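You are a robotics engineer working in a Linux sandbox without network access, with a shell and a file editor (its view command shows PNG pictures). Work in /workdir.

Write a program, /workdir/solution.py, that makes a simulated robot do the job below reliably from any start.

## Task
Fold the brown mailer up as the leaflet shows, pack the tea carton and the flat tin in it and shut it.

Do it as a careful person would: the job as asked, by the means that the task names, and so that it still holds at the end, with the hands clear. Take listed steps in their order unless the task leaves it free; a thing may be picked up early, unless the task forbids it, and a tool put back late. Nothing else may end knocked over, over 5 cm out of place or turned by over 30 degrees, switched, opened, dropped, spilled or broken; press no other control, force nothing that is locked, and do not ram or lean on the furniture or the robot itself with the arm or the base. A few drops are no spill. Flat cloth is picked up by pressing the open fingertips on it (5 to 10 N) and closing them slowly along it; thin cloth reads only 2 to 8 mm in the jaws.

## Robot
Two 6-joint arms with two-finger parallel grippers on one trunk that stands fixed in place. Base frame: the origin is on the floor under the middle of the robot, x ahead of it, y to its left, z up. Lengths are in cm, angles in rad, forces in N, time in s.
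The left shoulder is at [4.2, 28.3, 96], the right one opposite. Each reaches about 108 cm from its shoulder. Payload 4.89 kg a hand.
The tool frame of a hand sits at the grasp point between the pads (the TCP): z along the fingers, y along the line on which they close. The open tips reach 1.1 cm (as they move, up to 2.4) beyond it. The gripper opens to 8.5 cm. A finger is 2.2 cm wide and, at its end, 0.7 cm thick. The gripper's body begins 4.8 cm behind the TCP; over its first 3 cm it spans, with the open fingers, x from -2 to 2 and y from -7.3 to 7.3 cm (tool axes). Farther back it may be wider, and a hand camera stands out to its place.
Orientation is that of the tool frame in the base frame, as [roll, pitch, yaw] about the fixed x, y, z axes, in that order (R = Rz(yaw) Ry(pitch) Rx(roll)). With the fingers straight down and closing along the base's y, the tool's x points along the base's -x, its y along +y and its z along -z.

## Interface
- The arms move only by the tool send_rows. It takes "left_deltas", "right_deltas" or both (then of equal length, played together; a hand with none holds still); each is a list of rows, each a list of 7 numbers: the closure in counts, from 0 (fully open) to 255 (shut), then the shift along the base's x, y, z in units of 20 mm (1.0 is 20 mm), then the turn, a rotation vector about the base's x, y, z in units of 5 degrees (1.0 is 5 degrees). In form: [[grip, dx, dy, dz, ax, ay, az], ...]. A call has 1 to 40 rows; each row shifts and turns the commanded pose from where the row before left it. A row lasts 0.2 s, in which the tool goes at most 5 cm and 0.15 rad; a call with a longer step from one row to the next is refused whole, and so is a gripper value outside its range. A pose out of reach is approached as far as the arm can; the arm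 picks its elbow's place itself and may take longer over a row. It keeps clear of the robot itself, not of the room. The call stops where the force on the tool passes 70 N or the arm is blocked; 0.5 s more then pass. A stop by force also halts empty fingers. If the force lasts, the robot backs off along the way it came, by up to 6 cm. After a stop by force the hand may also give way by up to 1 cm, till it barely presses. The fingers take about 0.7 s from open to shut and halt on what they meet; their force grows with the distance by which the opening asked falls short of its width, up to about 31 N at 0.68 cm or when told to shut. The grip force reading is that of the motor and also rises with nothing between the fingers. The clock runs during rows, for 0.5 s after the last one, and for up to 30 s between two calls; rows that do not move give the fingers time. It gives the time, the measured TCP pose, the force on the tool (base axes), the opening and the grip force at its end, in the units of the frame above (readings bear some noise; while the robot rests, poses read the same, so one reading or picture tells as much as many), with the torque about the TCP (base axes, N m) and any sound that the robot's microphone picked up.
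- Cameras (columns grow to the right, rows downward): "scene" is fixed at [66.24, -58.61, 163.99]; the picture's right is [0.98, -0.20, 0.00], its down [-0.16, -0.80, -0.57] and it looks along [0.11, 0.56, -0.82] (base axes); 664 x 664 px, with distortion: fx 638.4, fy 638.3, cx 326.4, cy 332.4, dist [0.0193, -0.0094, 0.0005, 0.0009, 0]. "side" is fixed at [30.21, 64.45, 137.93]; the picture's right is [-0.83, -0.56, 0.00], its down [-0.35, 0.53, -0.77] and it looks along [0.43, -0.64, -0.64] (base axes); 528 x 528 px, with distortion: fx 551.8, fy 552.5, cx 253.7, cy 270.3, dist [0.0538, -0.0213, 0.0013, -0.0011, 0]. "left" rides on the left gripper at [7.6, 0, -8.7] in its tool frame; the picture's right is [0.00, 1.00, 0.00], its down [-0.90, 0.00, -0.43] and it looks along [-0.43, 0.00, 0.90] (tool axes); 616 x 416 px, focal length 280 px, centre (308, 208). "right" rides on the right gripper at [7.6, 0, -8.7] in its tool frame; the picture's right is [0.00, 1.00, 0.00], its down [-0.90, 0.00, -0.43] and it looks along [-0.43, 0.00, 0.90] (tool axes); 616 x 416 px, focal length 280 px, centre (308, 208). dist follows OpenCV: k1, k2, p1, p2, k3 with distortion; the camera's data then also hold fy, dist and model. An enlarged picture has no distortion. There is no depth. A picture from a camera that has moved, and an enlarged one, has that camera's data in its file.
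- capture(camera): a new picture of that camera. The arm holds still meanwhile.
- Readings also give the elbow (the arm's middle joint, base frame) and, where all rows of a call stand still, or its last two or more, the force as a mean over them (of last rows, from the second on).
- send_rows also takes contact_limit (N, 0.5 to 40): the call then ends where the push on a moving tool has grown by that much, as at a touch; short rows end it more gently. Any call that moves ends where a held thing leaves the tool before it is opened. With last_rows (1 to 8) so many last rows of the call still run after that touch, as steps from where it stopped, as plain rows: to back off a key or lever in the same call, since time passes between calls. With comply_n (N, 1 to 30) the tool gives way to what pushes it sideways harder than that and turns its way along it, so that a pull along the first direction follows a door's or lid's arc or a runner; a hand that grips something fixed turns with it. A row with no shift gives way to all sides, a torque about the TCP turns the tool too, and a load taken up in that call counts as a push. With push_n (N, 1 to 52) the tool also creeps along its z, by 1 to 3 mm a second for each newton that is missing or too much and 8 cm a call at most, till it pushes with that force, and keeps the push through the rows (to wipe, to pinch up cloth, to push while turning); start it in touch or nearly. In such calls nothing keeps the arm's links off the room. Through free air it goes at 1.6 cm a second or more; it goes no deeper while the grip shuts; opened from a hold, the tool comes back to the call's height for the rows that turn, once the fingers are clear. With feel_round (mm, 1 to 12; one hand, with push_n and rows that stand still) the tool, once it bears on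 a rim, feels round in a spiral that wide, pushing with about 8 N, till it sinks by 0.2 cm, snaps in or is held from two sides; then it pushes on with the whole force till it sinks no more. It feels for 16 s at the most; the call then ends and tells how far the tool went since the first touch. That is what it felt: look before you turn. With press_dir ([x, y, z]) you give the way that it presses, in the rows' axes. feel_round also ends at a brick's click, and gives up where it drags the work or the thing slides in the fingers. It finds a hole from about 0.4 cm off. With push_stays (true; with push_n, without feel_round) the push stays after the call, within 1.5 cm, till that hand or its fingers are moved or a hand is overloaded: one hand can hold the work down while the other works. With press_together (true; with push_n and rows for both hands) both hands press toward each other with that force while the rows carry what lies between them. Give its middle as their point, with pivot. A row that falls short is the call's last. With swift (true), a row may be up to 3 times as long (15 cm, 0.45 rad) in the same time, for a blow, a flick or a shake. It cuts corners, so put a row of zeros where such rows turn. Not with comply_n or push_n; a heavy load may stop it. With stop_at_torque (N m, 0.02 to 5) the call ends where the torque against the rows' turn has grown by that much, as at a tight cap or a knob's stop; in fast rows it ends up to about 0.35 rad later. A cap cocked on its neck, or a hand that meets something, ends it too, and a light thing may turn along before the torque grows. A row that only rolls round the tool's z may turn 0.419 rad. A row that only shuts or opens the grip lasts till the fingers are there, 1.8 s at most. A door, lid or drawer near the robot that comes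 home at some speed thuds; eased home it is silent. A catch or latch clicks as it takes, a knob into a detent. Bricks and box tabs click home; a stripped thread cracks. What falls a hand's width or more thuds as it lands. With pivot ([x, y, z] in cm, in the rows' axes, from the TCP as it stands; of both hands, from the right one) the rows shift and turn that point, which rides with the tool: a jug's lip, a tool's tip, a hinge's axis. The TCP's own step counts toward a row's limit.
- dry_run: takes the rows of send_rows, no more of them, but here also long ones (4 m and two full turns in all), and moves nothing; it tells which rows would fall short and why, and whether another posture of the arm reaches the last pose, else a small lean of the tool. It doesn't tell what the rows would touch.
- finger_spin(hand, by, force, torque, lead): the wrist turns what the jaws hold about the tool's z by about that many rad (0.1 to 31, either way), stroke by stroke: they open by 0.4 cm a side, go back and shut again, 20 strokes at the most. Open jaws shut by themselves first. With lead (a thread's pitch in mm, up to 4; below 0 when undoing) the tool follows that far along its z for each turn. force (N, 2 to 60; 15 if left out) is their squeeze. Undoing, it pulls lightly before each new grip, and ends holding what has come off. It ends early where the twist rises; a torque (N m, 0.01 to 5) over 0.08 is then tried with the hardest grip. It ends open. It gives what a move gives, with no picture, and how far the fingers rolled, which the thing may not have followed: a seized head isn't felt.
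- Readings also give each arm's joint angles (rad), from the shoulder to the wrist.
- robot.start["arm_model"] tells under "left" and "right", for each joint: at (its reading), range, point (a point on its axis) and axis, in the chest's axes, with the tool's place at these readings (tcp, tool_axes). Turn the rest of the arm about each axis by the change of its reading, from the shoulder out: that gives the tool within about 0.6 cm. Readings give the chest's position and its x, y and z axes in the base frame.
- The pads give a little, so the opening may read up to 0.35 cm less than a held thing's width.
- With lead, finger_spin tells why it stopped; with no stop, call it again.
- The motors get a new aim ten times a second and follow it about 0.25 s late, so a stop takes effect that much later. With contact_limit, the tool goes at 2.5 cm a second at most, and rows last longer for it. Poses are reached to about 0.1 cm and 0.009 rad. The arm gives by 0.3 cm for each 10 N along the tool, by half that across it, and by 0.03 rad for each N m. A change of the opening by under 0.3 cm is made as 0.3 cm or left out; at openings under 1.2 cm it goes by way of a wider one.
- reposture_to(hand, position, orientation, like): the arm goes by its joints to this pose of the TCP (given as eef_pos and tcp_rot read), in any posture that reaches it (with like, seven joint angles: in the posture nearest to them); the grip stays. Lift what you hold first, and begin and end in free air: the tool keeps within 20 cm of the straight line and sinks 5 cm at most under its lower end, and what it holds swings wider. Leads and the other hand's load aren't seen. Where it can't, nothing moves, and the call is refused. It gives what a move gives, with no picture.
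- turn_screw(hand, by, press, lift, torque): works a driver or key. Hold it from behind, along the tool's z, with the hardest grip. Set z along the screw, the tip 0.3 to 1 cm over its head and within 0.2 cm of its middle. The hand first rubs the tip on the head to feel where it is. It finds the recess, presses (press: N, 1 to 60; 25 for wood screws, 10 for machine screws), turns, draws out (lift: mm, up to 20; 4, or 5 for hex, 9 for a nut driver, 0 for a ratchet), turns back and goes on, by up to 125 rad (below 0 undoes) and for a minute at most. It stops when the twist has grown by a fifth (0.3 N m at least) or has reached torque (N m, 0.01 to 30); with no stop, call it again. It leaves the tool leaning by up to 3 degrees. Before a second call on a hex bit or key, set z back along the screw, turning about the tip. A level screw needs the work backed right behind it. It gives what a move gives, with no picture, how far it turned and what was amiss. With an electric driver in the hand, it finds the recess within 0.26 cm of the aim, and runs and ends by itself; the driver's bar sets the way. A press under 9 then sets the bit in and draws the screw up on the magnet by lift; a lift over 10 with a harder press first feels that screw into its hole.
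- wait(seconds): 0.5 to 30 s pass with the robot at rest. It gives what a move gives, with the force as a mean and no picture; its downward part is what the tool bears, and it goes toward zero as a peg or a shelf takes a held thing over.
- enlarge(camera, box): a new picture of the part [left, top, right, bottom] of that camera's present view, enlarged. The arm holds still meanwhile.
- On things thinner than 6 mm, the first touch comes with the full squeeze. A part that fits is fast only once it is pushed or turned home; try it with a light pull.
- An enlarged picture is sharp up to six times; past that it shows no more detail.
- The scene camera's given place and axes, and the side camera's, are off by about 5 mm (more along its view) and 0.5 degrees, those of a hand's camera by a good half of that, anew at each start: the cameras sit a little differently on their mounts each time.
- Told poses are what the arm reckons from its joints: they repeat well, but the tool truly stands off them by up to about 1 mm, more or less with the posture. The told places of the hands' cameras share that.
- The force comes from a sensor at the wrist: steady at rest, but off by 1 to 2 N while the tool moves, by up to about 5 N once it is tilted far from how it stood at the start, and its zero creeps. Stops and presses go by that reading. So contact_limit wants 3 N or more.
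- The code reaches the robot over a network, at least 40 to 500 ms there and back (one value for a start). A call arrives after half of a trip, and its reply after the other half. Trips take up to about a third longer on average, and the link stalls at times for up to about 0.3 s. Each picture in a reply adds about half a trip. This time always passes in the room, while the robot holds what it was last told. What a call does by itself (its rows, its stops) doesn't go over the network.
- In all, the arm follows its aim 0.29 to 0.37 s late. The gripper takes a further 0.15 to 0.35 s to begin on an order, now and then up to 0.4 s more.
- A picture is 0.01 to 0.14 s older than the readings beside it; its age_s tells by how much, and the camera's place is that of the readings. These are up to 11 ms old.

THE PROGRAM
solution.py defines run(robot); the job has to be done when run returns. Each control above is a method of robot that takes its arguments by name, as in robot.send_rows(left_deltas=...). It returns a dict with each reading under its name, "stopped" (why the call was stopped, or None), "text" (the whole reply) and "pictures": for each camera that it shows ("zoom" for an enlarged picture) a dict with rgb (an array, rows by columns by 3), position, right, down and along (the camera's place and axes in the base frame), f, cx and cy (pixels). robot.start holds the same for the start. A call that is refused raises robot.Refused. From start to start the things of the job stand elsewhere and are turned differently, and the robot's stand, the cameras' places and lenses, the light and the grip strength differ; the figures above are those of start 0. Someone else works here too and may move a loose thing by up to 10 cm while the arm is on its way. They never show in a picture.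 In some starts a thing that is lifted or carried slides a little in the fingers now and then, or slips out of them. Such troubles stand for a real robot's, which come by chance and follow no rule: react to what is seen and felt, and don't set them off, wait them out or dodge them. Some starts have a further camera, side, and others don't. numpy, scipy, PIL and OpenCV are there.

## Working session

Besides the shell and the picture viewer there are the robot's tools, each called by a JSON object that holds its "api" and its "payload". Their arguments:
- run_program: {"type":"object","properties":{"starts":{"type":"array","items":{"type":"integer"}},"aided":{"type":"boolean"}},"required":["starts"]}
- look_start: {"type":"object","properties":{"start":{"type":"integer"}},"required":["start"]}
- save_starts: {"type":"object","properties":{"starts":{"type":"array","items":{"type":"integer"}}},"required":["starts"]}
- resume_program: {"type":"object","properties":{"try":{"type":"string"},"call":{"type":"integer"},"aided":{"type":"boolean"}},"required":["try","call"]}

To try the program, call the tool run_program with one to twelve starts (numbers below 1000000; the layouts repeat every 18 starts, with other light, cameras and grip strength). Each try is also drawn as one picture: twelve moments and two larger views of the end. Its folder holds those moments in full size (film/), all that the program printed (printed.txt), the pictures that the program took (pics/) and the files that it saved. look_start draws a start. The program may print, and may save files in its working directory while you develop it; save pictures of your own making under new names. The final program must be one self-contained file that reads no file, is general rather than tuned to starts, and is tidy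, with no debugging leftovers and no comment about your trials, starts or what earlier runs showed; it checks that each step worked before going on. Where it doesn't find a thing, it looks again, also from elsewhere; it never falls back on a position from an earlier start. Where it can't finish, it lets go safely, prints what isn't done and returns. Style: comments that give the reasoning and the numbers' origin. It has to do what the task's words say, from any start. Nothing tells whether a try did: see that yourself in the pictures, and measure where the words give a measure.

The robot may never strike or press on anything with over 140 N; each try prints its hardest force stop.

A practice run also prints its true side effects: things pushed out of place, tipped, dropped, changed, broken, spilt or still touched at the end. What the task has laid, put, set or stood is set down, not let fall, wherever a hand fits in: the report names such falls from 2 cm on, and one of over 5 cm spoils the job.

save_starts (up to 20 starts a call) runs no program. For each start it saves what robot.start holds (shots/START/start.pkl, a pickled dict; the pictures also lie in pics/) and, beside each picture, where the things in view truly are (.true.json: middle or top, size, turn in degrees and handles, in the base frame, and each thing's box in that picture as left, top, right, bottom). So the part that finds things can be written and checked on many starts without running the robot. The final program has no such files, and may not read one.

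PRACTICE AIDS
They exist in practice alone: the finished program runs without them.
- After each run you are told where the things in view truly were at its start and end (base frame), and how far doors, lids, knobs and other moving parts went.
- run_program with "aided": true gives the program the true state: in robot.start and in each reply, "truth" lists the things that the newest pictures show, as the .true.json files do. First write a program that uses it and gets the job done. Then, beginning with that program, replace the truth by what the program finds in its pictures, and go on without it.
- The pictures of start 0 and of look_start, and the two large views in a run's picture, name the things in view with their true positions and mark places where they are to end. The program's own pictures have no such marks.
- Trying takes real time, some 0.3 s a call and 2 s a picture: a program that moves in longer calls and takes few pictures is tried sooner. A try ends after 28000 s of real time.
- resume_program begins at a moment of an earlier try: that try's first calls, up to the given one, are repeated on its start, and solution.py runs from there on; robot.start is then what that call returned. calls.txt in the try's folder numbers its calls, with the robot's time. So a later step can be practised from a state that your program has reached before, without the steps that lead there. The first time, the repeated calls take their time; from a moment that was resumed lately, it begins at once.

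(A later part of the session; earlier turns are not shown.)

```bash
cd /workdir/src; cat p4_job.py
```

```text
# -------------------------------------------------------------------------------------------- job

def swing(inward, angle):
    """Unit vectors along a panel, crease to edge, and out of its inner face.

    inward points from the edge to the crease while the panel lies flat.
    """
    return -inward * cos(angle) + Z * sin(angle), inward * sin(angle) + Z * cos(angle)


def lid_frame(lid, flap):
    """The flap's crease, direction and outer normal; the lid's angle counts from upright."""
    crease = np.array([HALF_DEPTH, 0, RIM]) + LID * (Z * cos(lid) - U * sin(lid))
    return crease, Z * cos(lid + flap) - U * sin(lid + flap), U * cos(lid + flap) + Z * sin(lid + flap)


# Ways of holding the mailer still. Each gives the holding hand's way in and its way out. A pin
# aims 1.2 below the card's top face, which the arm's give turns into about 25 N.

def pin(point, R, approach, leave):
    down = touching((*point, 0), R, -Z)
    return ([down.moved(d) for d in (*approach, 6 * Z, 1.2 * Z, -0.9 * Z)],
            [down.moved(d) for d in leave])


def pin_back_wall():
    """Leant away, so that the floor can swing up past upright beside it."""
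    R = tool(-90, back=26, out=-32)
    return pin((9.6, 1), R, [(0, -8, 16)], [-3 * R[:, 2], -3 * R[:, 2] + (0, -6, 10)])


def pin_outer_wall():
    """Across the tray, on the working side's outer wall, just inside the crease to be made."""
    return pin((-1.5, 12.8), tool(-90, back=-12, out=-10), [(-3, -25, 14), (-3, 0, 12)], [2 * Z, (-2, 0, 10)])


def pin_floor():
    return pin((-0.8, -3.6), tool(-50, out=-12), [(-1.5, 0, 11)], [2 * Z, 9 * Z, (-1, -6, 14), (-3, -16, 16)])


def pin_side():
    """Open fingers on the flat side wall: two points, so that the blank cannot turn."""
    down = tip_at((0, -17.5, 0), tool(-90, out=-20), OPEN, PAD_HALF_WIDTH)
    return [down.moved(z * Z) for z in (16, 1.2, -0.9)], [down.moved(z * Z) for z in (2, 16)]


def pinch_front_wall():
    grip = tip_at((-HALF_DEPTH, -5.5, 4.3), tool(-90, out=-20), 3)
    way = [grip.moved(-d * grip.R[:, 2]) for d in (13, 4, 0)]
    return way + [grip.opened(0)] * 3, [grip] * 2 + way[::-1]


def brace_back_wall():
    """A fingertip behind the tray, the hand leant aside and out of the lid's way."""
    brace = touching((HALF_DEPTH + SKIN, 0.6, 4.8), rot(Z, 46) @ tool(-90, out=-48), -U)
    way = [brace.moved(d) for d in ((0, -20, 8), (3, -12, 4), (3, 0, 1), (0.8, 0, 0), (0, 0, 0))]
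    return way, way[2::-1]


# Eye and camera roll for a look at the mailer, in the order in which they are tried.
VIEWS = (((-10, 25, 33), 65), ((0, 28, 34), 90), ((-18, 15, 35), 35))


class Job:
    def __init__(self, robot):
        self.arms = Arms(robot)
        self.eyes = Eyes(robot, self.arms)
        self.state = self.eyes.state
        self.side = 1
        self.holds = {}                           # hand: (way of holding, way out)

    # ---- moving in the mailer's frame

    @property
    def worker(self):
        return HAND[self.side]

    @property
    def holder(self):
        return HAND[-self.side]

    def frame(self):
        """Origin and axes of the mailer's frame, mirrored for the right hand."""
        s = self.state
        return np.array([s['x'], s['y'], s['z']]), rot(Z, s['yaw']) * [1, self.side, 1]

    def world(self, pose):
        origin, axes = self.frame()
        return Pose(origin + axes @ pose.p, axes @ pose.R * [1, self.side, 1], pose.w)

    def move(self, work=None, hold=None, **options):
        paths = {hand: [self.world(p) for p in ([path] if isinstance(path, Pose) else path)]
                 for hand, path in ((self.worker, work), (self.holder, hold)) if path is not None}
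        return self.arms.follow(paths, **options)

    def force(self):
        return self.arms.force(self.worker) @ self.frame()[1]

    def width(self):
        return self.arms.measured(self.worker).w

    def near(self, part):
        """The name of a panel on the working side."""
        return f'{self.worker} {part}'

    def park(self, *hands):
        """Beside the mailer, but not so near the shoulder that the arm is in its own way."""
        paths = {}
        for s, hand in HAND.items():
            if hand in hands:
                place = np.array([np.clip(self.state['x'] + 4, 48, 60), 31 * s, self.state['z'] + 23])
                paths[hand] = [Pose(place, tool(90 * s, out=5 * s), OPEN)]
        self.arms.follow(paths, speed=4.5)

    def hold(self, way):
        """The holding hand takes hold, unless it has it already; then the working hand lets go."""
        if self.holds.get(self.holder, (None,))[0] is not way:
            self.release(self.holder)
            way_in, way_out = way()
            self.holds[self.holder] = way, [self.world(p) for p in way_out]
            self.move(hold=way_in[:-1], speed=4)
            self.move(hold=way_in[-1], speed=0.7)
        self.release(self.worker)

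    def release(self, *hands):
        for hand in hands:
            if hand in self.holds:
                self.arms.follow({hand: self.holds.pop(hand)[1]}, speed=4)

    def look(self, expected=None):
        """Finds the mailer anew, and measures the folds that are expected at the given angles."""
        self.state.update(expected or {})
        pictures = []
        for eye, camera in VIEWS:
            self.move(looking(eye, (0, 4, 3), camera), speed=4.5)
            pictures.append(self.eyes.take(self.worker))
            if self.eyes.track(pictures, list(expected or ())):
                return
        raise Trouble('the mailer is not to be seen as it should be')

    def mark(self, tag):
        pass

    # ---- finding things

    def survey(self):
        """Finds the flat blank, and from the same pictures how the hand cameras sit."""
        def both_look(eye, target, camera):
            paths = {}
            for self.side in HAND:
                paths[self.worker] = [self.world(looking(eye, target, camera))]
            self.arms.follow(paths, speed=4.5)
            return [self.eyes.take(hand) for hand in paths]

        self.state.update(x=52, y=0, yaw=0)
        pictures = both_look((0, 30, 48), (0, 15, 0), 90)
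        self.eyes.search(pictures)
        pictures += both_look((4, 27, 36), (5, 6, 0), 115)
        pictures += both_look((-7, 19, 37), (6, 12, 0), 0)
        self.eyes.calibrate(pictures)
        self.eyes.find_goods(pictures)

    # ---- front and back walls

    def pry(self, crease, inward, length, finger, top):
        """Lifts a flat panel by friction on its cut edge, and leaves it creased part way up.

        No finger gets under card that lies flat. Pushed toward its crease with 8 N, the edge
        follows the pad instead. finger(point, angle) is the pose that puts the pad at a point.
        """
        def pose(angle, radius, z):
            return finger(np.asarray(crease) + swing(inward, angle)[0] * radius + Z * z, angle)

        self.move([pose(0, length + 0.8, 9), pose(0, length + 0.8, 0.6)], speed=4)
        zero = self.force()
        # The pad has to reach down to the table without bearing on it; the arm gives 1 cm per 30 N.
        self.move(pose(0, length + 0.8, -0.2), speed=0.5, rest=2)
        z = -0.2 + max(0, (self.force() - zero)[2] - 0.5) / 30
        radius = length - 0.36
        self.move([pose(0, length + 0.8, z), pose(0, radius, z)], speed=0.6)
        for _ in range(4):
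            push = (zero - self.force()) @ inward
            if push > 6.5:
                break
            radius -= min(0.4, (8 - push) * 0.05)
            self.move(pose(0, radius, z), speed=0.5)
        self.mark(f'pry z={z:.2f} k={length - radius:.2f}')
        self.move([pose(a, radius, z) for a in steps(0, 14, 4)], speed=0.6)
        self.move([pose(a, radius, z) for a in steps(14, top, 5)], speed=1.2)
        self.arms.wait(2)
        self.mark('top')
        kept = 0.55 * (top - 14.5)                # a crease is elastic up to 14.5 degrees
        self.move([pose(a, radius, z) for a in steps(top, kept, 5)] + [pose(kept, length + 1.5, z)], speed=1.5)
        self.mark('set')

    def way_to_workplace(self):
        """Places (x, y, yaw) on the way to one that is square to the robot and clear of the goods."""
        grid = np.array([(i, j) for i in (-0.5, 0, 0.5) for j in (-0.5, 0, 0.5)])
        spots = np.vstack([np.full((1, 2), 1e3)] + [grid * good.size[:2] @ rot(Z, yaw)[:2, :2].T + (x, y)
                                                    for good, (x, y, yaw) in self.eyes.goods.items()])

        def gap(place):                           # to the strip of floor and side walls that lies flat
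            d = np.abs((spots - place[:2]) @ rot(Z, place[2])[:2, :2]) - (5.6, 22.3)
            return np.min(np.linalg.norm(np.maximum(d, 0), axis=1) + np.minimum(d.max(1), 0))

        start = np.array([self.state[k] for k in ('x', 'y', 'yaw')])
        c, s = cos(start[2]), abs(sin(start[2]))
        # There is table at least as far forward as the blank lay, and the leaflet stands behind.
        front = start[0] - max(11.8 * c + 11.3 * s, 5 * c + 22 * s)
        places = [np.array([x, y, 0]) for x in np.arange(front + 10, start[0] + 9.1) for y in range(-10, 11)]
        end = max(places, key=lambda q: min(gap(q), 5) - 0.12 * abs(q[0] - 52) - 0.1 * abs(q[1]))
        t = np.linspace(0, 1, 13)[1:, None]
        ways = [start + (end - start) * t ** np.array(e)
                for e in ((1, 1, 1), (1, 0.5, 2), (0.5, 0.5, 2), (2, 0.5, 2), (2, 0.5, 1), (2, 1, 0.5))]
        return max(ways, key=lambda way: min(2, *map(gap, way)))

    def crease_walls(self):
        """Creases the front and back walls part way and slides the blank square to the robot.

        The back wall is pinned and the floor swung up about their crease. The front wall is pinched
        up there and kept upright while the floor comes down again, which creases it too.
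        """
        crease, length = np.array([HALF_DEPTH, 3, SKIN]), 2 * HALF_DEPTH + WALL
        R = tool(90, back=-8)
        self.move(tip_at((-12, 11, 20), R, 5), speed=4.5)
        self.hold(pin_back_wall)
        self.pry(crease - SKIN * Z, U, length,
                 lambda p, a: tip_at(p + Z * PAD_THICKNESS * sin(8), R, 5, 0, -np.sign(R[0, 1]) * 2.5), 42)
        out = ramp(self.state['x'], [60, 70], [0, 20])            # leaning gains reach far out

        def lift(angle, radius=length - 0.25):    # the front finger under the edge, the other above
            w = ramp(angle, [20, 75], [OPEN, 2.5])
            R = tool(90, back=ramp(angle, [15, 35, 70, 88], [-10, -15, -15, 0]))
            R = rot(R[:, 1] * np.sign(R[0, 1]), -ramp(angle, [30, 88], [0, out])) @ R
            along, inner = swing(U, angle)
            point = crease + along * radius - inner * SKIN + R[:, 2] * ramp(angle, [8, 14], [1.8, 2.5])
            return tip_at(point, R, w, 0, -np.sign(R[0, 1]) * w / 2)

        def pinch(floor, wall, w=0, above=0):     # both angles count from the table
            R = tool(90, back=wall - 90, out=out)
            edge = crease + swing(U, floor)[0] * 2 * HALF_DEPTH + swing(U, wall)[0] * (WALL + above)
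            return Pose(edge, R, w)

        clear = lift(15, length + 1.25)
        self.move([clear.moved(2 * Z), clear, lift(15)], speed=1.5)
        self.move([lift(a) for a in steps(15, 88, 5)], speed=1.5)
        self.move(pinch(88, 90, 2.5), speed=1)
        self.move(pinch(88, 90), rest=3)
        self.mark('pinch')
        self.move([pinch(a, max(90, a - 6)) for a in steps(90, 98, 4)], speed=1)
        self.arms.wait(4)                         # a crease keeps more of a fold that is held
        self.move([pinch(a, 90) for a in steps(98, 50, 5)], speed=1.2)
        self.release(self.holder)
        self.park(self.holder)
        self.move([pinch(a, 90) for a in steps(50, 0, 5)], speed=1.2)
        self.mark('down')
        way = []
        for x, y, yaw in self.way_to_workplace():
            self.state.update(x=x, y=y, yaw=yaw)
            way.append(self.world(pinch(0, 90)))
        self.arms.follow({self.worker: way}, speed=1.5)
        self.move([pinch(0, a) for a in steps(90, 112, 4)], speed=1)
        self.hold(pin_side)
        self.move([pinch(0, a) for a in steps(112, 75, 4)], speed=1)
        self.move(pinch(0, 75, 3), rest=2)
        self.move(pinch(0, 75, 3, above=6))
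        self.mark('free')
        self.look({'front wall': 63, 'back wall': 45})

    def overfold(self, pose, angle):
        """Pushes a wall on until its flat ears, which meet the blank, resist with 20 N."""
        zero = self.force()
        self.move([pose(a) for a in steps(angle, 148, 4)], speed=0.6)
        angle = 148
        while angle < 162:
            push = np.linalg.norm(self.force() - zero)
            if push > 20:
                break
            further = min(162, angle + np.clip((24 - push) * 0.8, 2, 8))
            self.move([pose(a) for a in steps(angle, further, 3)], speed=0.4)
            angle = further
        self.mark(f'top {angle:.0f}')
        self.arms.wait(8)
        return angle

    def fold_front_wall(self):
        def pose(angle):
            along, inner = swing(U, angle)
            radius = ramp(angle, [60, 90, 125, 162], [4.6, 5.7, 5.7, 5.0])
            point = np.array([-HALF_DEPTH, 2.8, SKIN]) + along * radius - inner * SKIN
            return tip_at(point, tool(), 0, -PAD_HALF_WIDTH)

        self.hold(pin_side)
        self.move([pose(41).moved(0, 0, 12), pose(41)], speed=4)
        self.move([pose(a) for a in steps(41, 120, 7)], speed=1)
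        top = self.overfold(pose, 120)
        self.move([pose(a) for a in steps(top, 65, 8)] + [pose(65).moved(10 * Z)], speed=2)
        self.mark('set')
        self.look({'front wall': 89})

    def fold_back_wall(self):
        """Hooks the lid's far edge to raise it, then slides down behind it to fold the wall itself."""
        crease = np.array([HALF_DEPTH, 0, SKIN])
        start = min(self.state['back wall'], 48) - 8
        far = ramp(self.state['x'], [56, 64], [0, 12])            # leaning gains reach far out

        def hook(angle):
            R = tool(back=ramp(angle, [50, 80], [-far, 0]), out=ramp(angle, [50, 80], [20, 0]))
            along, inner = swing(-U, angle)
            edge = crease + V * ramp(angle, [60, 90], [4, 0]) + along * (WALL + LID + FLAP) - inner * SKIN
            return tip_at(edge + R[:, 2] * ramp(angle, [start, start + 12, 80], [0.5, 2.2, 2.5]), R, 0, PAD_HALF_WIDTH)

        def push(angle, radius):
            along, inner = swing(-U, angle)
            R = tool(back=ramp(radius, [10, 20], [20, 0]))
            return tip_at(crease + along * radius - inner * SKIN, R, 0, PAD_HALF_WIDTH)

        self.hold(pin_side)
        self.move([hook(start).moved(-8, 14, 5), hook(start).moved(-2, 6, 4.5), hook(start)], speed=4)
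        self.mark('hook')
        self.move([hook(a) for a in steps(start, 62, 3)], speed=1.2)
        self.move([hook(a) for a in steps(62, 90, 5)] + [push(a, 20) for a in steps(95, 138, 5)]
                  + [push(ramp(r, [6, 12, 20], [127, 131, 138]), r) for r in steps(20, 5.7, 2)], speed=2)
        self.overfold(lambda a: push(a, ramp(a, [127, 162], [5.7, 5])), 127)
        self.move([push(127, 5.7)] + [push(ramp(r, [6, 12, 20], [127, 125, 120]), r) for r in steps(6, 20, 3)]
                  + [push(a, 20) for a in steps(120, 72, 8)] + [push(72, 20).moved(20 * V)])
        self.mark('set')
        self.look({'back wall': 89})

    # ---- ears and side walls

    def fold_ear(self, end, last):
        """Folds in the back (end 1) or front (-1) ear; after a wall's last ear, rights the wall."""
        up, inner = swing(-end * U, 88)
        crease = np.array([end * HALF_DEPTH, EAR_CREASE, SKIN]) + up * 1.7

        def pose(angle):
            along, normal = V * cos(angle) + inner * sin(angle), inner * cos(angle) - V * sin(angle)
            if end > 0:                           # leant far out, to pass under the lid's wing
                R = tool(back=ramp(angle, [20, 100], [6, -10]), out=50)
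            else:
                R = tool(back=ramp(angle, [0, 60], [-10, 0]), out=ramp(angle, [0, 100], [20, 35]))
            return touching(crease + along * 3.6 - normal * SKIN, R, normal)

        def wall(angle):
            along, normal = swing(-end * U, angle)
            point = np.array([end * HALF_DEPTH, 8.2, SKIN]) + along * 3.5 - normal * SKIN
            return touching(point, tool(back=12 * end, out=50 if end > 0 else 20), -end * U)

        start = pose(-42)                         # overfolding the walls has bent the ears 17 outward
        self.move([start.moved(0, 9, 12), start.moved(0, 4, 3), start], speed=4)
        self.move([pose(a) for a in steps(-42, 152, 10)], speed=1.1)
        self.mark('ear')
        self.arms.wait(3)
        self.move([pose(a) for a in steps(152, 65, 10)] + [pose(65).moved(0, 3, 2)])
        if last:                                  # folding an ear in pushes its wall out a little
            self.move([wall(62).moved(0, 6, 1), wall(62), wall(84)])
            self.move([wall(94), wall(94), wall(94), wall(78)], speed=0.4)
            self.move([wall(62), wall(62).moved(0, 6, 3), wall(62).moved(0, 10, 10)])
        else:
            self.move(pose(65).moved(0, 9, 12), speed=4)
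        self.mark('set')

    def fold_ears(self, last):
        self.hold(pin_side)
        self.fold_ear(1, last)
        self.fold_ear(-1, last)
        wall = 90 if last else 85
        self.look({'front wall': wall, 'back wall': wall, self.near('front ear'): 85, self.near('back ear'): 85})

    def crease_side(self):
        """Creases the inner wall up from the outer one, so that a finger gets under it."""
        self.move(tip_at((0, 27, 16), tool(90)), speed=4.5)
        self.hold(pin_outer_wall)
        self.pry((0, HALF_WIDTH + WALL + 0.13, 0), -V, 6.5,
                 lambda p, a: tip_at(p, tool(90, out=ramp(a, [10, 60], [0, 28])), 0, -PAD_HALF_WIDTH), 70)
        self.hold(pin_floor)
        self.move(tip_at((0, 27, 12), tool(90, out=28)), speed=4.5)
        self.look({self.near('wall top'): 25, self.near('inner wall'): 10})

    def roll_side(self):
        """Raises the outer wall and rolls the inner wall over the ears until its tabs lock.

        The inner finger leads the inner wall; the outer one comes to back the outer wall.
        """
        crease = np.array([-0.5, HALF_WIDTH, SKIN])
        start = float(np.clip(self.state[self.near('wall top')] + self.state[self.near('inner wall')], 28, 42))

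        def spot(outer, inner, top, radius):      # on the inner wall; inner and top count from outer
            along, normal = swing(-V, outer + inner)
            bend = crease + swing(-V, outer)[0] * WALL + swing(-V, outer + top)[0] * WALL_TOP
            return bend + along * radius - normal * SKIN

        def lift(outer):
            inner, w = ramp(outer, [0, 15, 80], [start + 10, 60, 68]), ramp(outer, [25, 55], [0, 5.5])
            point = spot(outer, inner, 0.7 * inner, ramp(outer, [4, 20], [5.0, 4.4]))
            return tip_at(point, tool(out=ramp(outer, [5, 30], [28, 40])), w, 0, -w / 2 - PAD_THICKNESS)

        def astride(outer, inner):
            inside = spot(outer, inner, ramp(inner, [62, 100, 130], [45, 75, 97]),
                          ramp(inner, [62, 90, 130, 160], [4.2, 3.9, 3.9, 5.0]))
            along, normal = swing(-V, outer)
            outside = crease + along * ramp(inner, [62, 100, 130, 160], [5.2, 4.7, 3.6, 1.45]) - normal * SKIN
            span = outside - inside
            w = np.linalg.norm(span)
            return tip_at(outside, tool(out=np.degrees(np.arctan2(-span[2], span[1]))), w, 0, w / 2)

        def squeeze(w, z):
            return tip_at((-0.5, HALF_WIDTH + 0.11, z), tool(), w, 0, w / 2)

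        self.hold(pin_floor)
        R = tool(out=28)
        under = tip_at(spot(0, start, 0.7 * start, INNER_WALL) + R[:, 2] * 1.7, R, 0, 0, -1.35)
        self.move([under.moved(0, 5, 12), under.moved(0, 2, 7), under.moved(0, 1.5, 0), under])
        self.mark('under')
        self.move([lift(a) for a in steps(0, 75, 6)], speed=1.2)
        self.move([astride(a, 64) for a in (83, 87, 91)], speed=0.6)
        self.move([astride(91, a) for a in steps(64, 160, 5)], speed=0.5)
        self.mark('160')
        # With a slack hold the tray centres itself between the jaws. They rise a little as they
        # shut, since a downward pull would jam the tabs on the floor short of their slots.
        self.move(hold=pin_floor()[0][-1].moved(Z))
        widths = steps(astride(91, 160).w, 1.3, 0.4)
        for w, z in zip(widths, np.linspace(1.6, 1.9, len(widths) + 1)[1:]):
            self.move(squeeze(w, z), rest=1)
        self.move(squeeze(1, 1.9).opened(0), rest=3)
        self.mark('shut')
        self.move([squeeze(1, z).opened(0) for z in (1.3, 1.3, 1.3, 1.6)], speed=0.3)
        self.move(squeeze(1, 1.6).opened(3), rest=3)
        self.move([squeeze(1, 10).opened(3), tip_at((0, 8.65, 9.5), tool())], rest=2)
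        self.mark('free')
        # A press on the wall's top clicks the tabs home, and at some 20 N flattens the top.
        self.move(tip_at((0, 8.65, 6.9), tool()), speed=1)
        self.move(tip_at((0, 8.65, 5.6), tool()), speed=0.15, rest=2)
        self.mark('seat')
        self.move([tip_at((0, 8.65, 10), tool()), tip_at((-3, 14, 18), tool())])
        self.release(self.holder)
        self.look({self.near('outer wall'): 90, self.near('wall top'): 90, self.near('inner wall'): 90,
                   self.near('front ear'): 90, self.near('back ear'): 90})

    # ---- packing

    def place_of(self, good):
        """Middle and long axis of a good in the mailer's frame."""
        x, y, yaw = self.eyes.goods[good]
        origin, axes = self.frame()
        return (np.array([x, y, origin[2]]) - origin) @ axes, rot(Z, yaw)[:, 0] @ axes

    def fetch(self, good, offset, lean):
        """Picks a good up across its width, offset from its middle toward the camera."""
        _, width, height = good.size
        middle, _ = self.place_of(good)
        self.move(looking(middle + (-3, 6, 27), middle, 60), speed=4.5)
        self.eyes.find_goods([self.eyes.take(self.worker)])
        middle, axis = self.place_of(good)
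        axis *= np.sign(axis @ (-0.5, 0.87, 0))   # the end that keeps the wrist off its limit
        R = np.array([axis, np.cross(-Z, axis), -Z]).T @ rot(V, -lean)
        grip = tip_at(middle + axis * offset + Z * (height - 1.3), R, width)
        self.move(grip.moved(7 * Z).opened(width + 2.4), speed=4.5)
        self.eyes.find_goods([self.eyes.take(self.worker)])
        self.move(grip.moved(2.5 * Z).opened(width + 2.4))
        self.move(grip.opened(width + 2.4), speed=0.5, contact_limit=8)
        self.move(grip.opened(width + 0.4), rest=1)
        self.move(grip.opened(width - 0.35), rest=3)
        self.mark('grip')
        self.move(grip.moved(2 * Z).opened(width - 0.35), speed=1.5)
        self.mark('lifted')
        self.move(grip.moved(11 * Z).opened(width - 0.35))
        self.mark('high')

    def pack_tea(self):
        """Lays the tea along the tray, where the flap and wings pass it.

        The finger links meet the walls before the tips are as low as the tea. So it is held near one
        end and aslant, and let go when the other end is on the floor.
        """
        width = TEA.size[1]

        def pose(u, z, w=width - 0.35):
            return tip_at((u, 3.6, z), tool(90, back=-3), width).opened(w)

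        self.hold(pinch_front_wall)
        self.fetch(TEA, 3.2, 17)
        self.move([pose(-2, 13).moved(-2, 12, 0), pose(-1.5, 12)])
        self.mark('over')
        self.eyes.take(self.worker)
        self.move([pose(-1, 7), pose(0, 5)], speed=1)
        self.move(pose(0.15, 3.5), speed=0.5)
        self.mark('low')
        self.move(pose(0.15, 3.5, width + 0.3), rest=3)
        self.move([pose(u, z, width + 0.3) for u, z in ((0, 5), (-1, 7), (-2, 11))], speed=1.5)
        self.mark('out')
        self.move(pose(-5, 18, width + 0.3).moved(5 * V))
        self.look()
        self.park(self.worker)
        self.release(self.holder)

    def pack_tin(self):
        """Sets the tin on the tea, with the jaws along the tray, where they have room."""
        width = TIN.size[1]

        def pose(z, w=width - 0.35):
            return tip_at((0.4, -0.3, z), tool(back=-4), width).opened(w)

        self.fetch(TIN, 0, 4)
        self.move([pose(13).moved(-3, 14, 0), pose(12).moved(-U)])
        self.mark('over')
        self.eyes.take(self.worker)
        self.move([pose(8), pose(4.2)])
        self.move(pose(2.6), speed=0.3, contact_limit=4)
        self.mark('low')
        self.arms.follow({self.worker: [self.arms.aim[self.worker].opened(width + 1.2)]}, rest=2)
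        self.move([pose(8, width + 1.2), pose(13, width + 1.2).moved(-2 * U), pose(18, width + 1.2).moved(-5, 8, 0)])
        self.mark('out')
        self.look()

    # ---- shutting

    def fold_wing(self):
        """Turns a wing in and squeezes it against the lid, which alone would just give way."""
        crease = np.array([HALF_DEPTH, WING_CREASE, RIM + 5.6])
        R = tool(90, out=48)

        def pose(angle, slack=0):
            along, normal = V * cos(angle) - U * sin(angle), -U * cos(angle) - V * sin(angle)
            pad = PAD_THICKNESS * (angle < 90)    # up to square it is the pad's back that pushes
            point = (crease + along * (3.6 + pad) - normal * SKIN
                     + U * (pad - ramp(angle, [0, 20, 60, 90], [0, 0.8, 0.5, 0])))
            behind = HALF_DEPTH + SKIN + slack + ramp(angle, [0, 40, 95, 115], [0, 1.2, 1.2, 0])
            w = max(0, behind - point[0])
            return tip_at(point, R, w, -PAD_HALF_WIDTH, -np.sign(R[0, 1]) * w / 2)

        self.hold(pinch_front_wall)
        self.move([pose(0).moved(d) for d in ((-4, 14, 6), (3, 8, 3), (3, 0, 0))], speed=4)
        self.move([pose(a) for a in steps(0, 88, 11)], speed=1.2)
        self.move([pose(a) for a in steps(88, 130, 11)], speed=1)
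        self.move([pose(a) for a in steps(130, 160, 9)], speed=0.6, rest=1)
        self.mark('wing')
        self.arms.wait(3)
        off = pose(91, 0.6)
        self.move([pose(a, 0.6) for a in steps(160, 91, 12)] + [off.moved(0, 4, 1), off.moved(0, 9, 5)])
        self.mark('set')
        self.look({self.near('wing'): 96})

    def crease_flap(self):
        """Pinches the flap and creases it part way, keeping the lid under it upright."""
        def pose(lid, flap, w=0, above=0):
            crease, along, _ = lid_frame(lid, flap)
            R = tool(90, back=-lid - flap, out=30)
            return Pose(crease + V * 3 + along * 3 - R[:, 2] * (tip_reach(0.3) + above), R, w)

        self.hold(pinch_front_wall)
        self.move([pose(0, 0, 5, 6).moved(10 * V), pose(0, 0, 5, 6), pose(0, 0, 5)], speed=4)
        self.move(pose(0, 0), rest=2)
        self.mark('pinch')
        self.move([pose(ramp(a, [0, 40], [0, -3]), a) for a in steps(0, 72, 6)], speed=1)
        self.arms.wait(2)
        self.move([pose(ramp(a, [38, 72], [0, -3]), a) for a in steps(72, 38, 6)], speed=1.5)
        self.move(pose(0, 38, 3), rest=2)
        self.move(pose(0, 38, 3, 6))
        self.mark('set')
        self.look({'flap': 38, 'lid': 0})

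    def shut(self):
        """Closes the lid with one finger while the other keeps the flap turned in.

        The flap only clears the front wall's rim if it is folded by more than 105 degrees then.
        """
        def astride(front, rear):
            span = rear - front
            R = tool(90, back=-np.degrees(np.arctan2(span[2], span[0])), out=10)
            return tip_at((front + rear) / 2 + Z * PAD_HALF_WIDTH * sin(10), R, np.linalg.norm(span))

        def on_lid(lid, inset):
            crease, along, outer = lid_frame(lid, 0)
            return crease - along * inset + outer * SKIN

        def tuck(total):                          # the flap's angle from upright
            lid = ramp(total, [38, 89, 160, 183], [0, 15, 47, 70])
            crease, along, outer = lid_frame(lid, total - lid)
            pad = PAD_THICKNESS * (total < 90)
            front = (crease + along * (3.3 + pad) + outer * SKIN + U * pad
                     + (U * sin(lid) - Z * cos(lid)) * ramp(total, [60, 120], [0, 0.3]))
            rear, share = on_lid(lid, ramp(total, [135, 183], [2.8, 3.8])), ramp(total, [105, 140], [0, 1])
            return astride(front, (1 - share) * (front + U * 5.8) + share * rear)

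        def press(lid):
            return astride(on_lid(lid, 3.8) - U * 5.8, on_lid(lid, 3.8))

        self.hold(brace_back_wall)
        self.move([tuck(38).moved(d) for d in ((-2, 4, 5), 4 * Z, Z)])
        self.move([tuck(a) for a in steps(38, 162, 5)], speed=0.8)
        self.mark('162')
        self.move([tuck(a) for a in steps(162, 181, 4)], speed=0.8)
        self.mark('181')
        self.move(press(70), speed=0.8)
        self.move([press(a) for a in steps(70, 88, 4)], speed=0.6)
        self.move([press(a) for a in steps(88, 96, 2)], speed=0.3, rest=3)
        self.mark('96')
        self.move(press(90).moved(8 * Z), speed=2)
        self.release(self.holder)
        self.look({'lid': 91, 'flap': 89})

    def run(self):
        self.survey()
        first = self.side = 1 if self.state['yaw'] < 0 else -1
        self.park(self.holder)
        self.look()
        self.crease_walls()
        self.fold_front_wall()
        self.side = -first
        self.fold_back_wall()
        self.fold_ears(False)
        self.side = first
        self.fold_ears(True)
        for self.side in (first, -first):
            self.crease_side()
            self.roll_side()
        self.side = 1
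        self.pack_tea()
        self.side = -1
        self.pack_tin()
        self.fold_wing()
        self.side = 1
        self.fold_wing()
        self.crease_flap()
        self.shut()
        self.park(*HAND.values())


def run(robot):
    Job(robot).run()
```

```bash
cd /workdir/src; cat shim_truth.py shim_run.py; cat hack.py
```

```text
# ---- development shim: truth instead of vision, recording
import pickle
TN={'floor':None,'flap':'tuck flap','left wing':'left lid wing','right wing':'right lid wing'}
class Dev:
    truth={}; now={}; n=0; sim=False; noise=0; rng=np.random.default_rng(0); extra=True; tray=0
    @classmethod
    def log(c,*a):
        if c.sim: print(*a)
        else:
            with open('log.txt','a') as f: print(*a,file=f)
    @classmethod
    def note(c,r):
        if r.get('truth'): c.now={t['name'].replace('brown mailer ',''):t for t in r['truth']}; c.truth.update(c.now)
        if r.get('heard'): c.log('   HEARD',r['heard'])
        if r.get('stopped'): c.log('   STOP',r['stopped'])
    @classmethod
    def pose(c):
        T=c.truth; m=T['brown mailer']; a=m['yaw']+90
        if 'left outer wall' in c.now and 'right outer wall' in c.now:
            d=np.array(T['left outer wall']['pivot'])-T['right outer wall']['pivot']; a2=np.degrees(np.arctan2(-d[0],d[1])); a=(a+2*a2)/3 if abs(a-a2)<2 else a2
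        return dict(x=m['centre'][0],y=m['centre'][1],z=74.,yaw=a)
    @classmethod
    def angles(c,T=None):
        T=T or c.truth; return {n:T[TN.get(n,n)]['now'] for n in PANELS if TN.get(n,n) in T}
_note=Arms.note
def note(self,r): Dev.note(r); _note(self,r)
Arms.note=note
def mark(s,tag):
    f=lambda a:'('+' '.join('%.1f'%x for x in a)+')'; o,A=s.frame(); m=s.arms.measured(s.worker); tip=(m.p+m.R[:,2]*tip_reach(m.w)-o)@A
    t=f"{s.arms.reading['clock']:.0f} {tag}: tip{f(tip)} w{m.w:.2f} F{f(s.force())} H{np.linalg.norm(s.arms.force(s.holder)):.0f}"
    if Dev.truth:
        p=Dev.pose(); d=(np.array([p['x'],p['y'],o[2]])-o)@A; t+=f" box{f([d[0],d[1],p['yaw']-s.state['yaw'],Dev.truth['brown mailer']['tilt']])} "
        sh=lambda n:''.join(w[0] for w in n.split()).upper()
        t+=' '.join(f'{sh(n)}={a:.0f}' for n,a in Dev.angles(Dev.now).items() if abs(a)>1.5 and abs(a-90)>1.5)
        if tag in('grip','lifted','high','over','low','out'):
            t+=' ff%.0f'%s.arms.reading[s.worker+'_finger_force']
            for n in('tea carton','flat tin'):
                if n in Dev.now:
                    g=Dev.now[n]; near=np.linalg.norm(g['centre']-m.p)<7
                    t+=' '+n[:3]+f([*((g['centre']-o)@A),(g['yaw']+45)%90-45,g['tilt']])+('in'+f((g['centre']-m.p)@m.R) if near else '')
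    Dev.log(t)
    if Dev.sim: s.arms.robot.shot(tag)
Job.mark=mark
class Eyes:
    def __init__(s,robot,arms):
        s.robot=robot; s.arms=arms; s.state=dict.fromkeys(PANELS,0.); s.state.update(z=74.); s.goods={}; Dev.sim=type(robot).__name__=='Sim'; Dev.note(robot.start)
    def take(s,hand):
        if Dev.sim: return
        r=s.robot.capture(camera=hand); Dev.note(r); import traceback
        where=[f.name for f in traceback.extract_stack() if hasattr(Job,f.name) and f.name!='run']
        pickle.dump(dict(picture=r['pictures'][hand],hand=hand,pose=tuple(s.arms.measured(hand)),other=tuple(s.arms.measured('left' if hand=='right' else 'right')),truth=dict(Dev.truth),now=list(Dev.now),state=dict(s.state),where=where,keys=list(r)),open('look%02d.pkl'%Dev.n,'wb')); Dev.n+=1
    def set(s):
        p=Dev.pose()
        for k,m in(('x',1),('y',1),('yaw',4)): p[k]+=Dev.noise*m*Dev.rng.normal()
        s.state.update(p); s.state.update(Dev.angles())
    def search(s,p): s.set()
    def calibrate(s,p): s.set()
    def track(s,p,names):
        if not Dev.sim and Dev.extra and len(p)<2: return False
        s.set(); return True
    def find_goods(s,p):
        for g in(TEA,TIN):
            t=Dev.truth.get(g.name)
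            if t: s.goods[g]=(*t['centre'][:2],t['yaw'])
_look=Job.look
def look(s,e=None):
    global VIEWS
    VIEWS=(VIEWS[0],VIEWS[2],VIEWS[1]); _look(s,e); s.mark('LOOK')
Job.look=look
_n2=Arms.note; _seen={}
def note(self,r):
    _n2(self,r)
    for n in('tea carton','flat tin','brown mailer'):
        if n in Dev.now:
            c=np.array(Dev.now[n]['centre']); d=[np.linalg.norm(self.measured(h).p-c) for h in HAND.values()]
            if n in _seen and np.linalg.norm(c-_seen[n][0])>2 and n not in getattr(Dev,'busy',()) and min(d)>12 and _seen[n][2]>12: Dev.log('   MOVED',n,_seen[n],c,r['clock'],np.round(d))
            _seen[n]=(c,r['clock'],min(d))
Arms.note=note
def run(robot):
    import traceback
    j=Job(robot); Dev.x0=Dev.truth['brown mailer']['centre'][0] if 'brown mailer' in Dev.truth else 0
    try: j.run()
    except Exception: Dev.log(traceback.format_exc())
_m=Job.mark
def mark(s,tag):
    _m(s,tag)
    if tag=='lifted' and s.side==1 and Dev.x0>70:
        a=s.arms.aim['left']; s.arms.follow({'left':[a.opened(0)]},rest=4); _m(s,'lifted'); s.arms.follow({'left':[a]},rest=2)
Job.mark=mark
```

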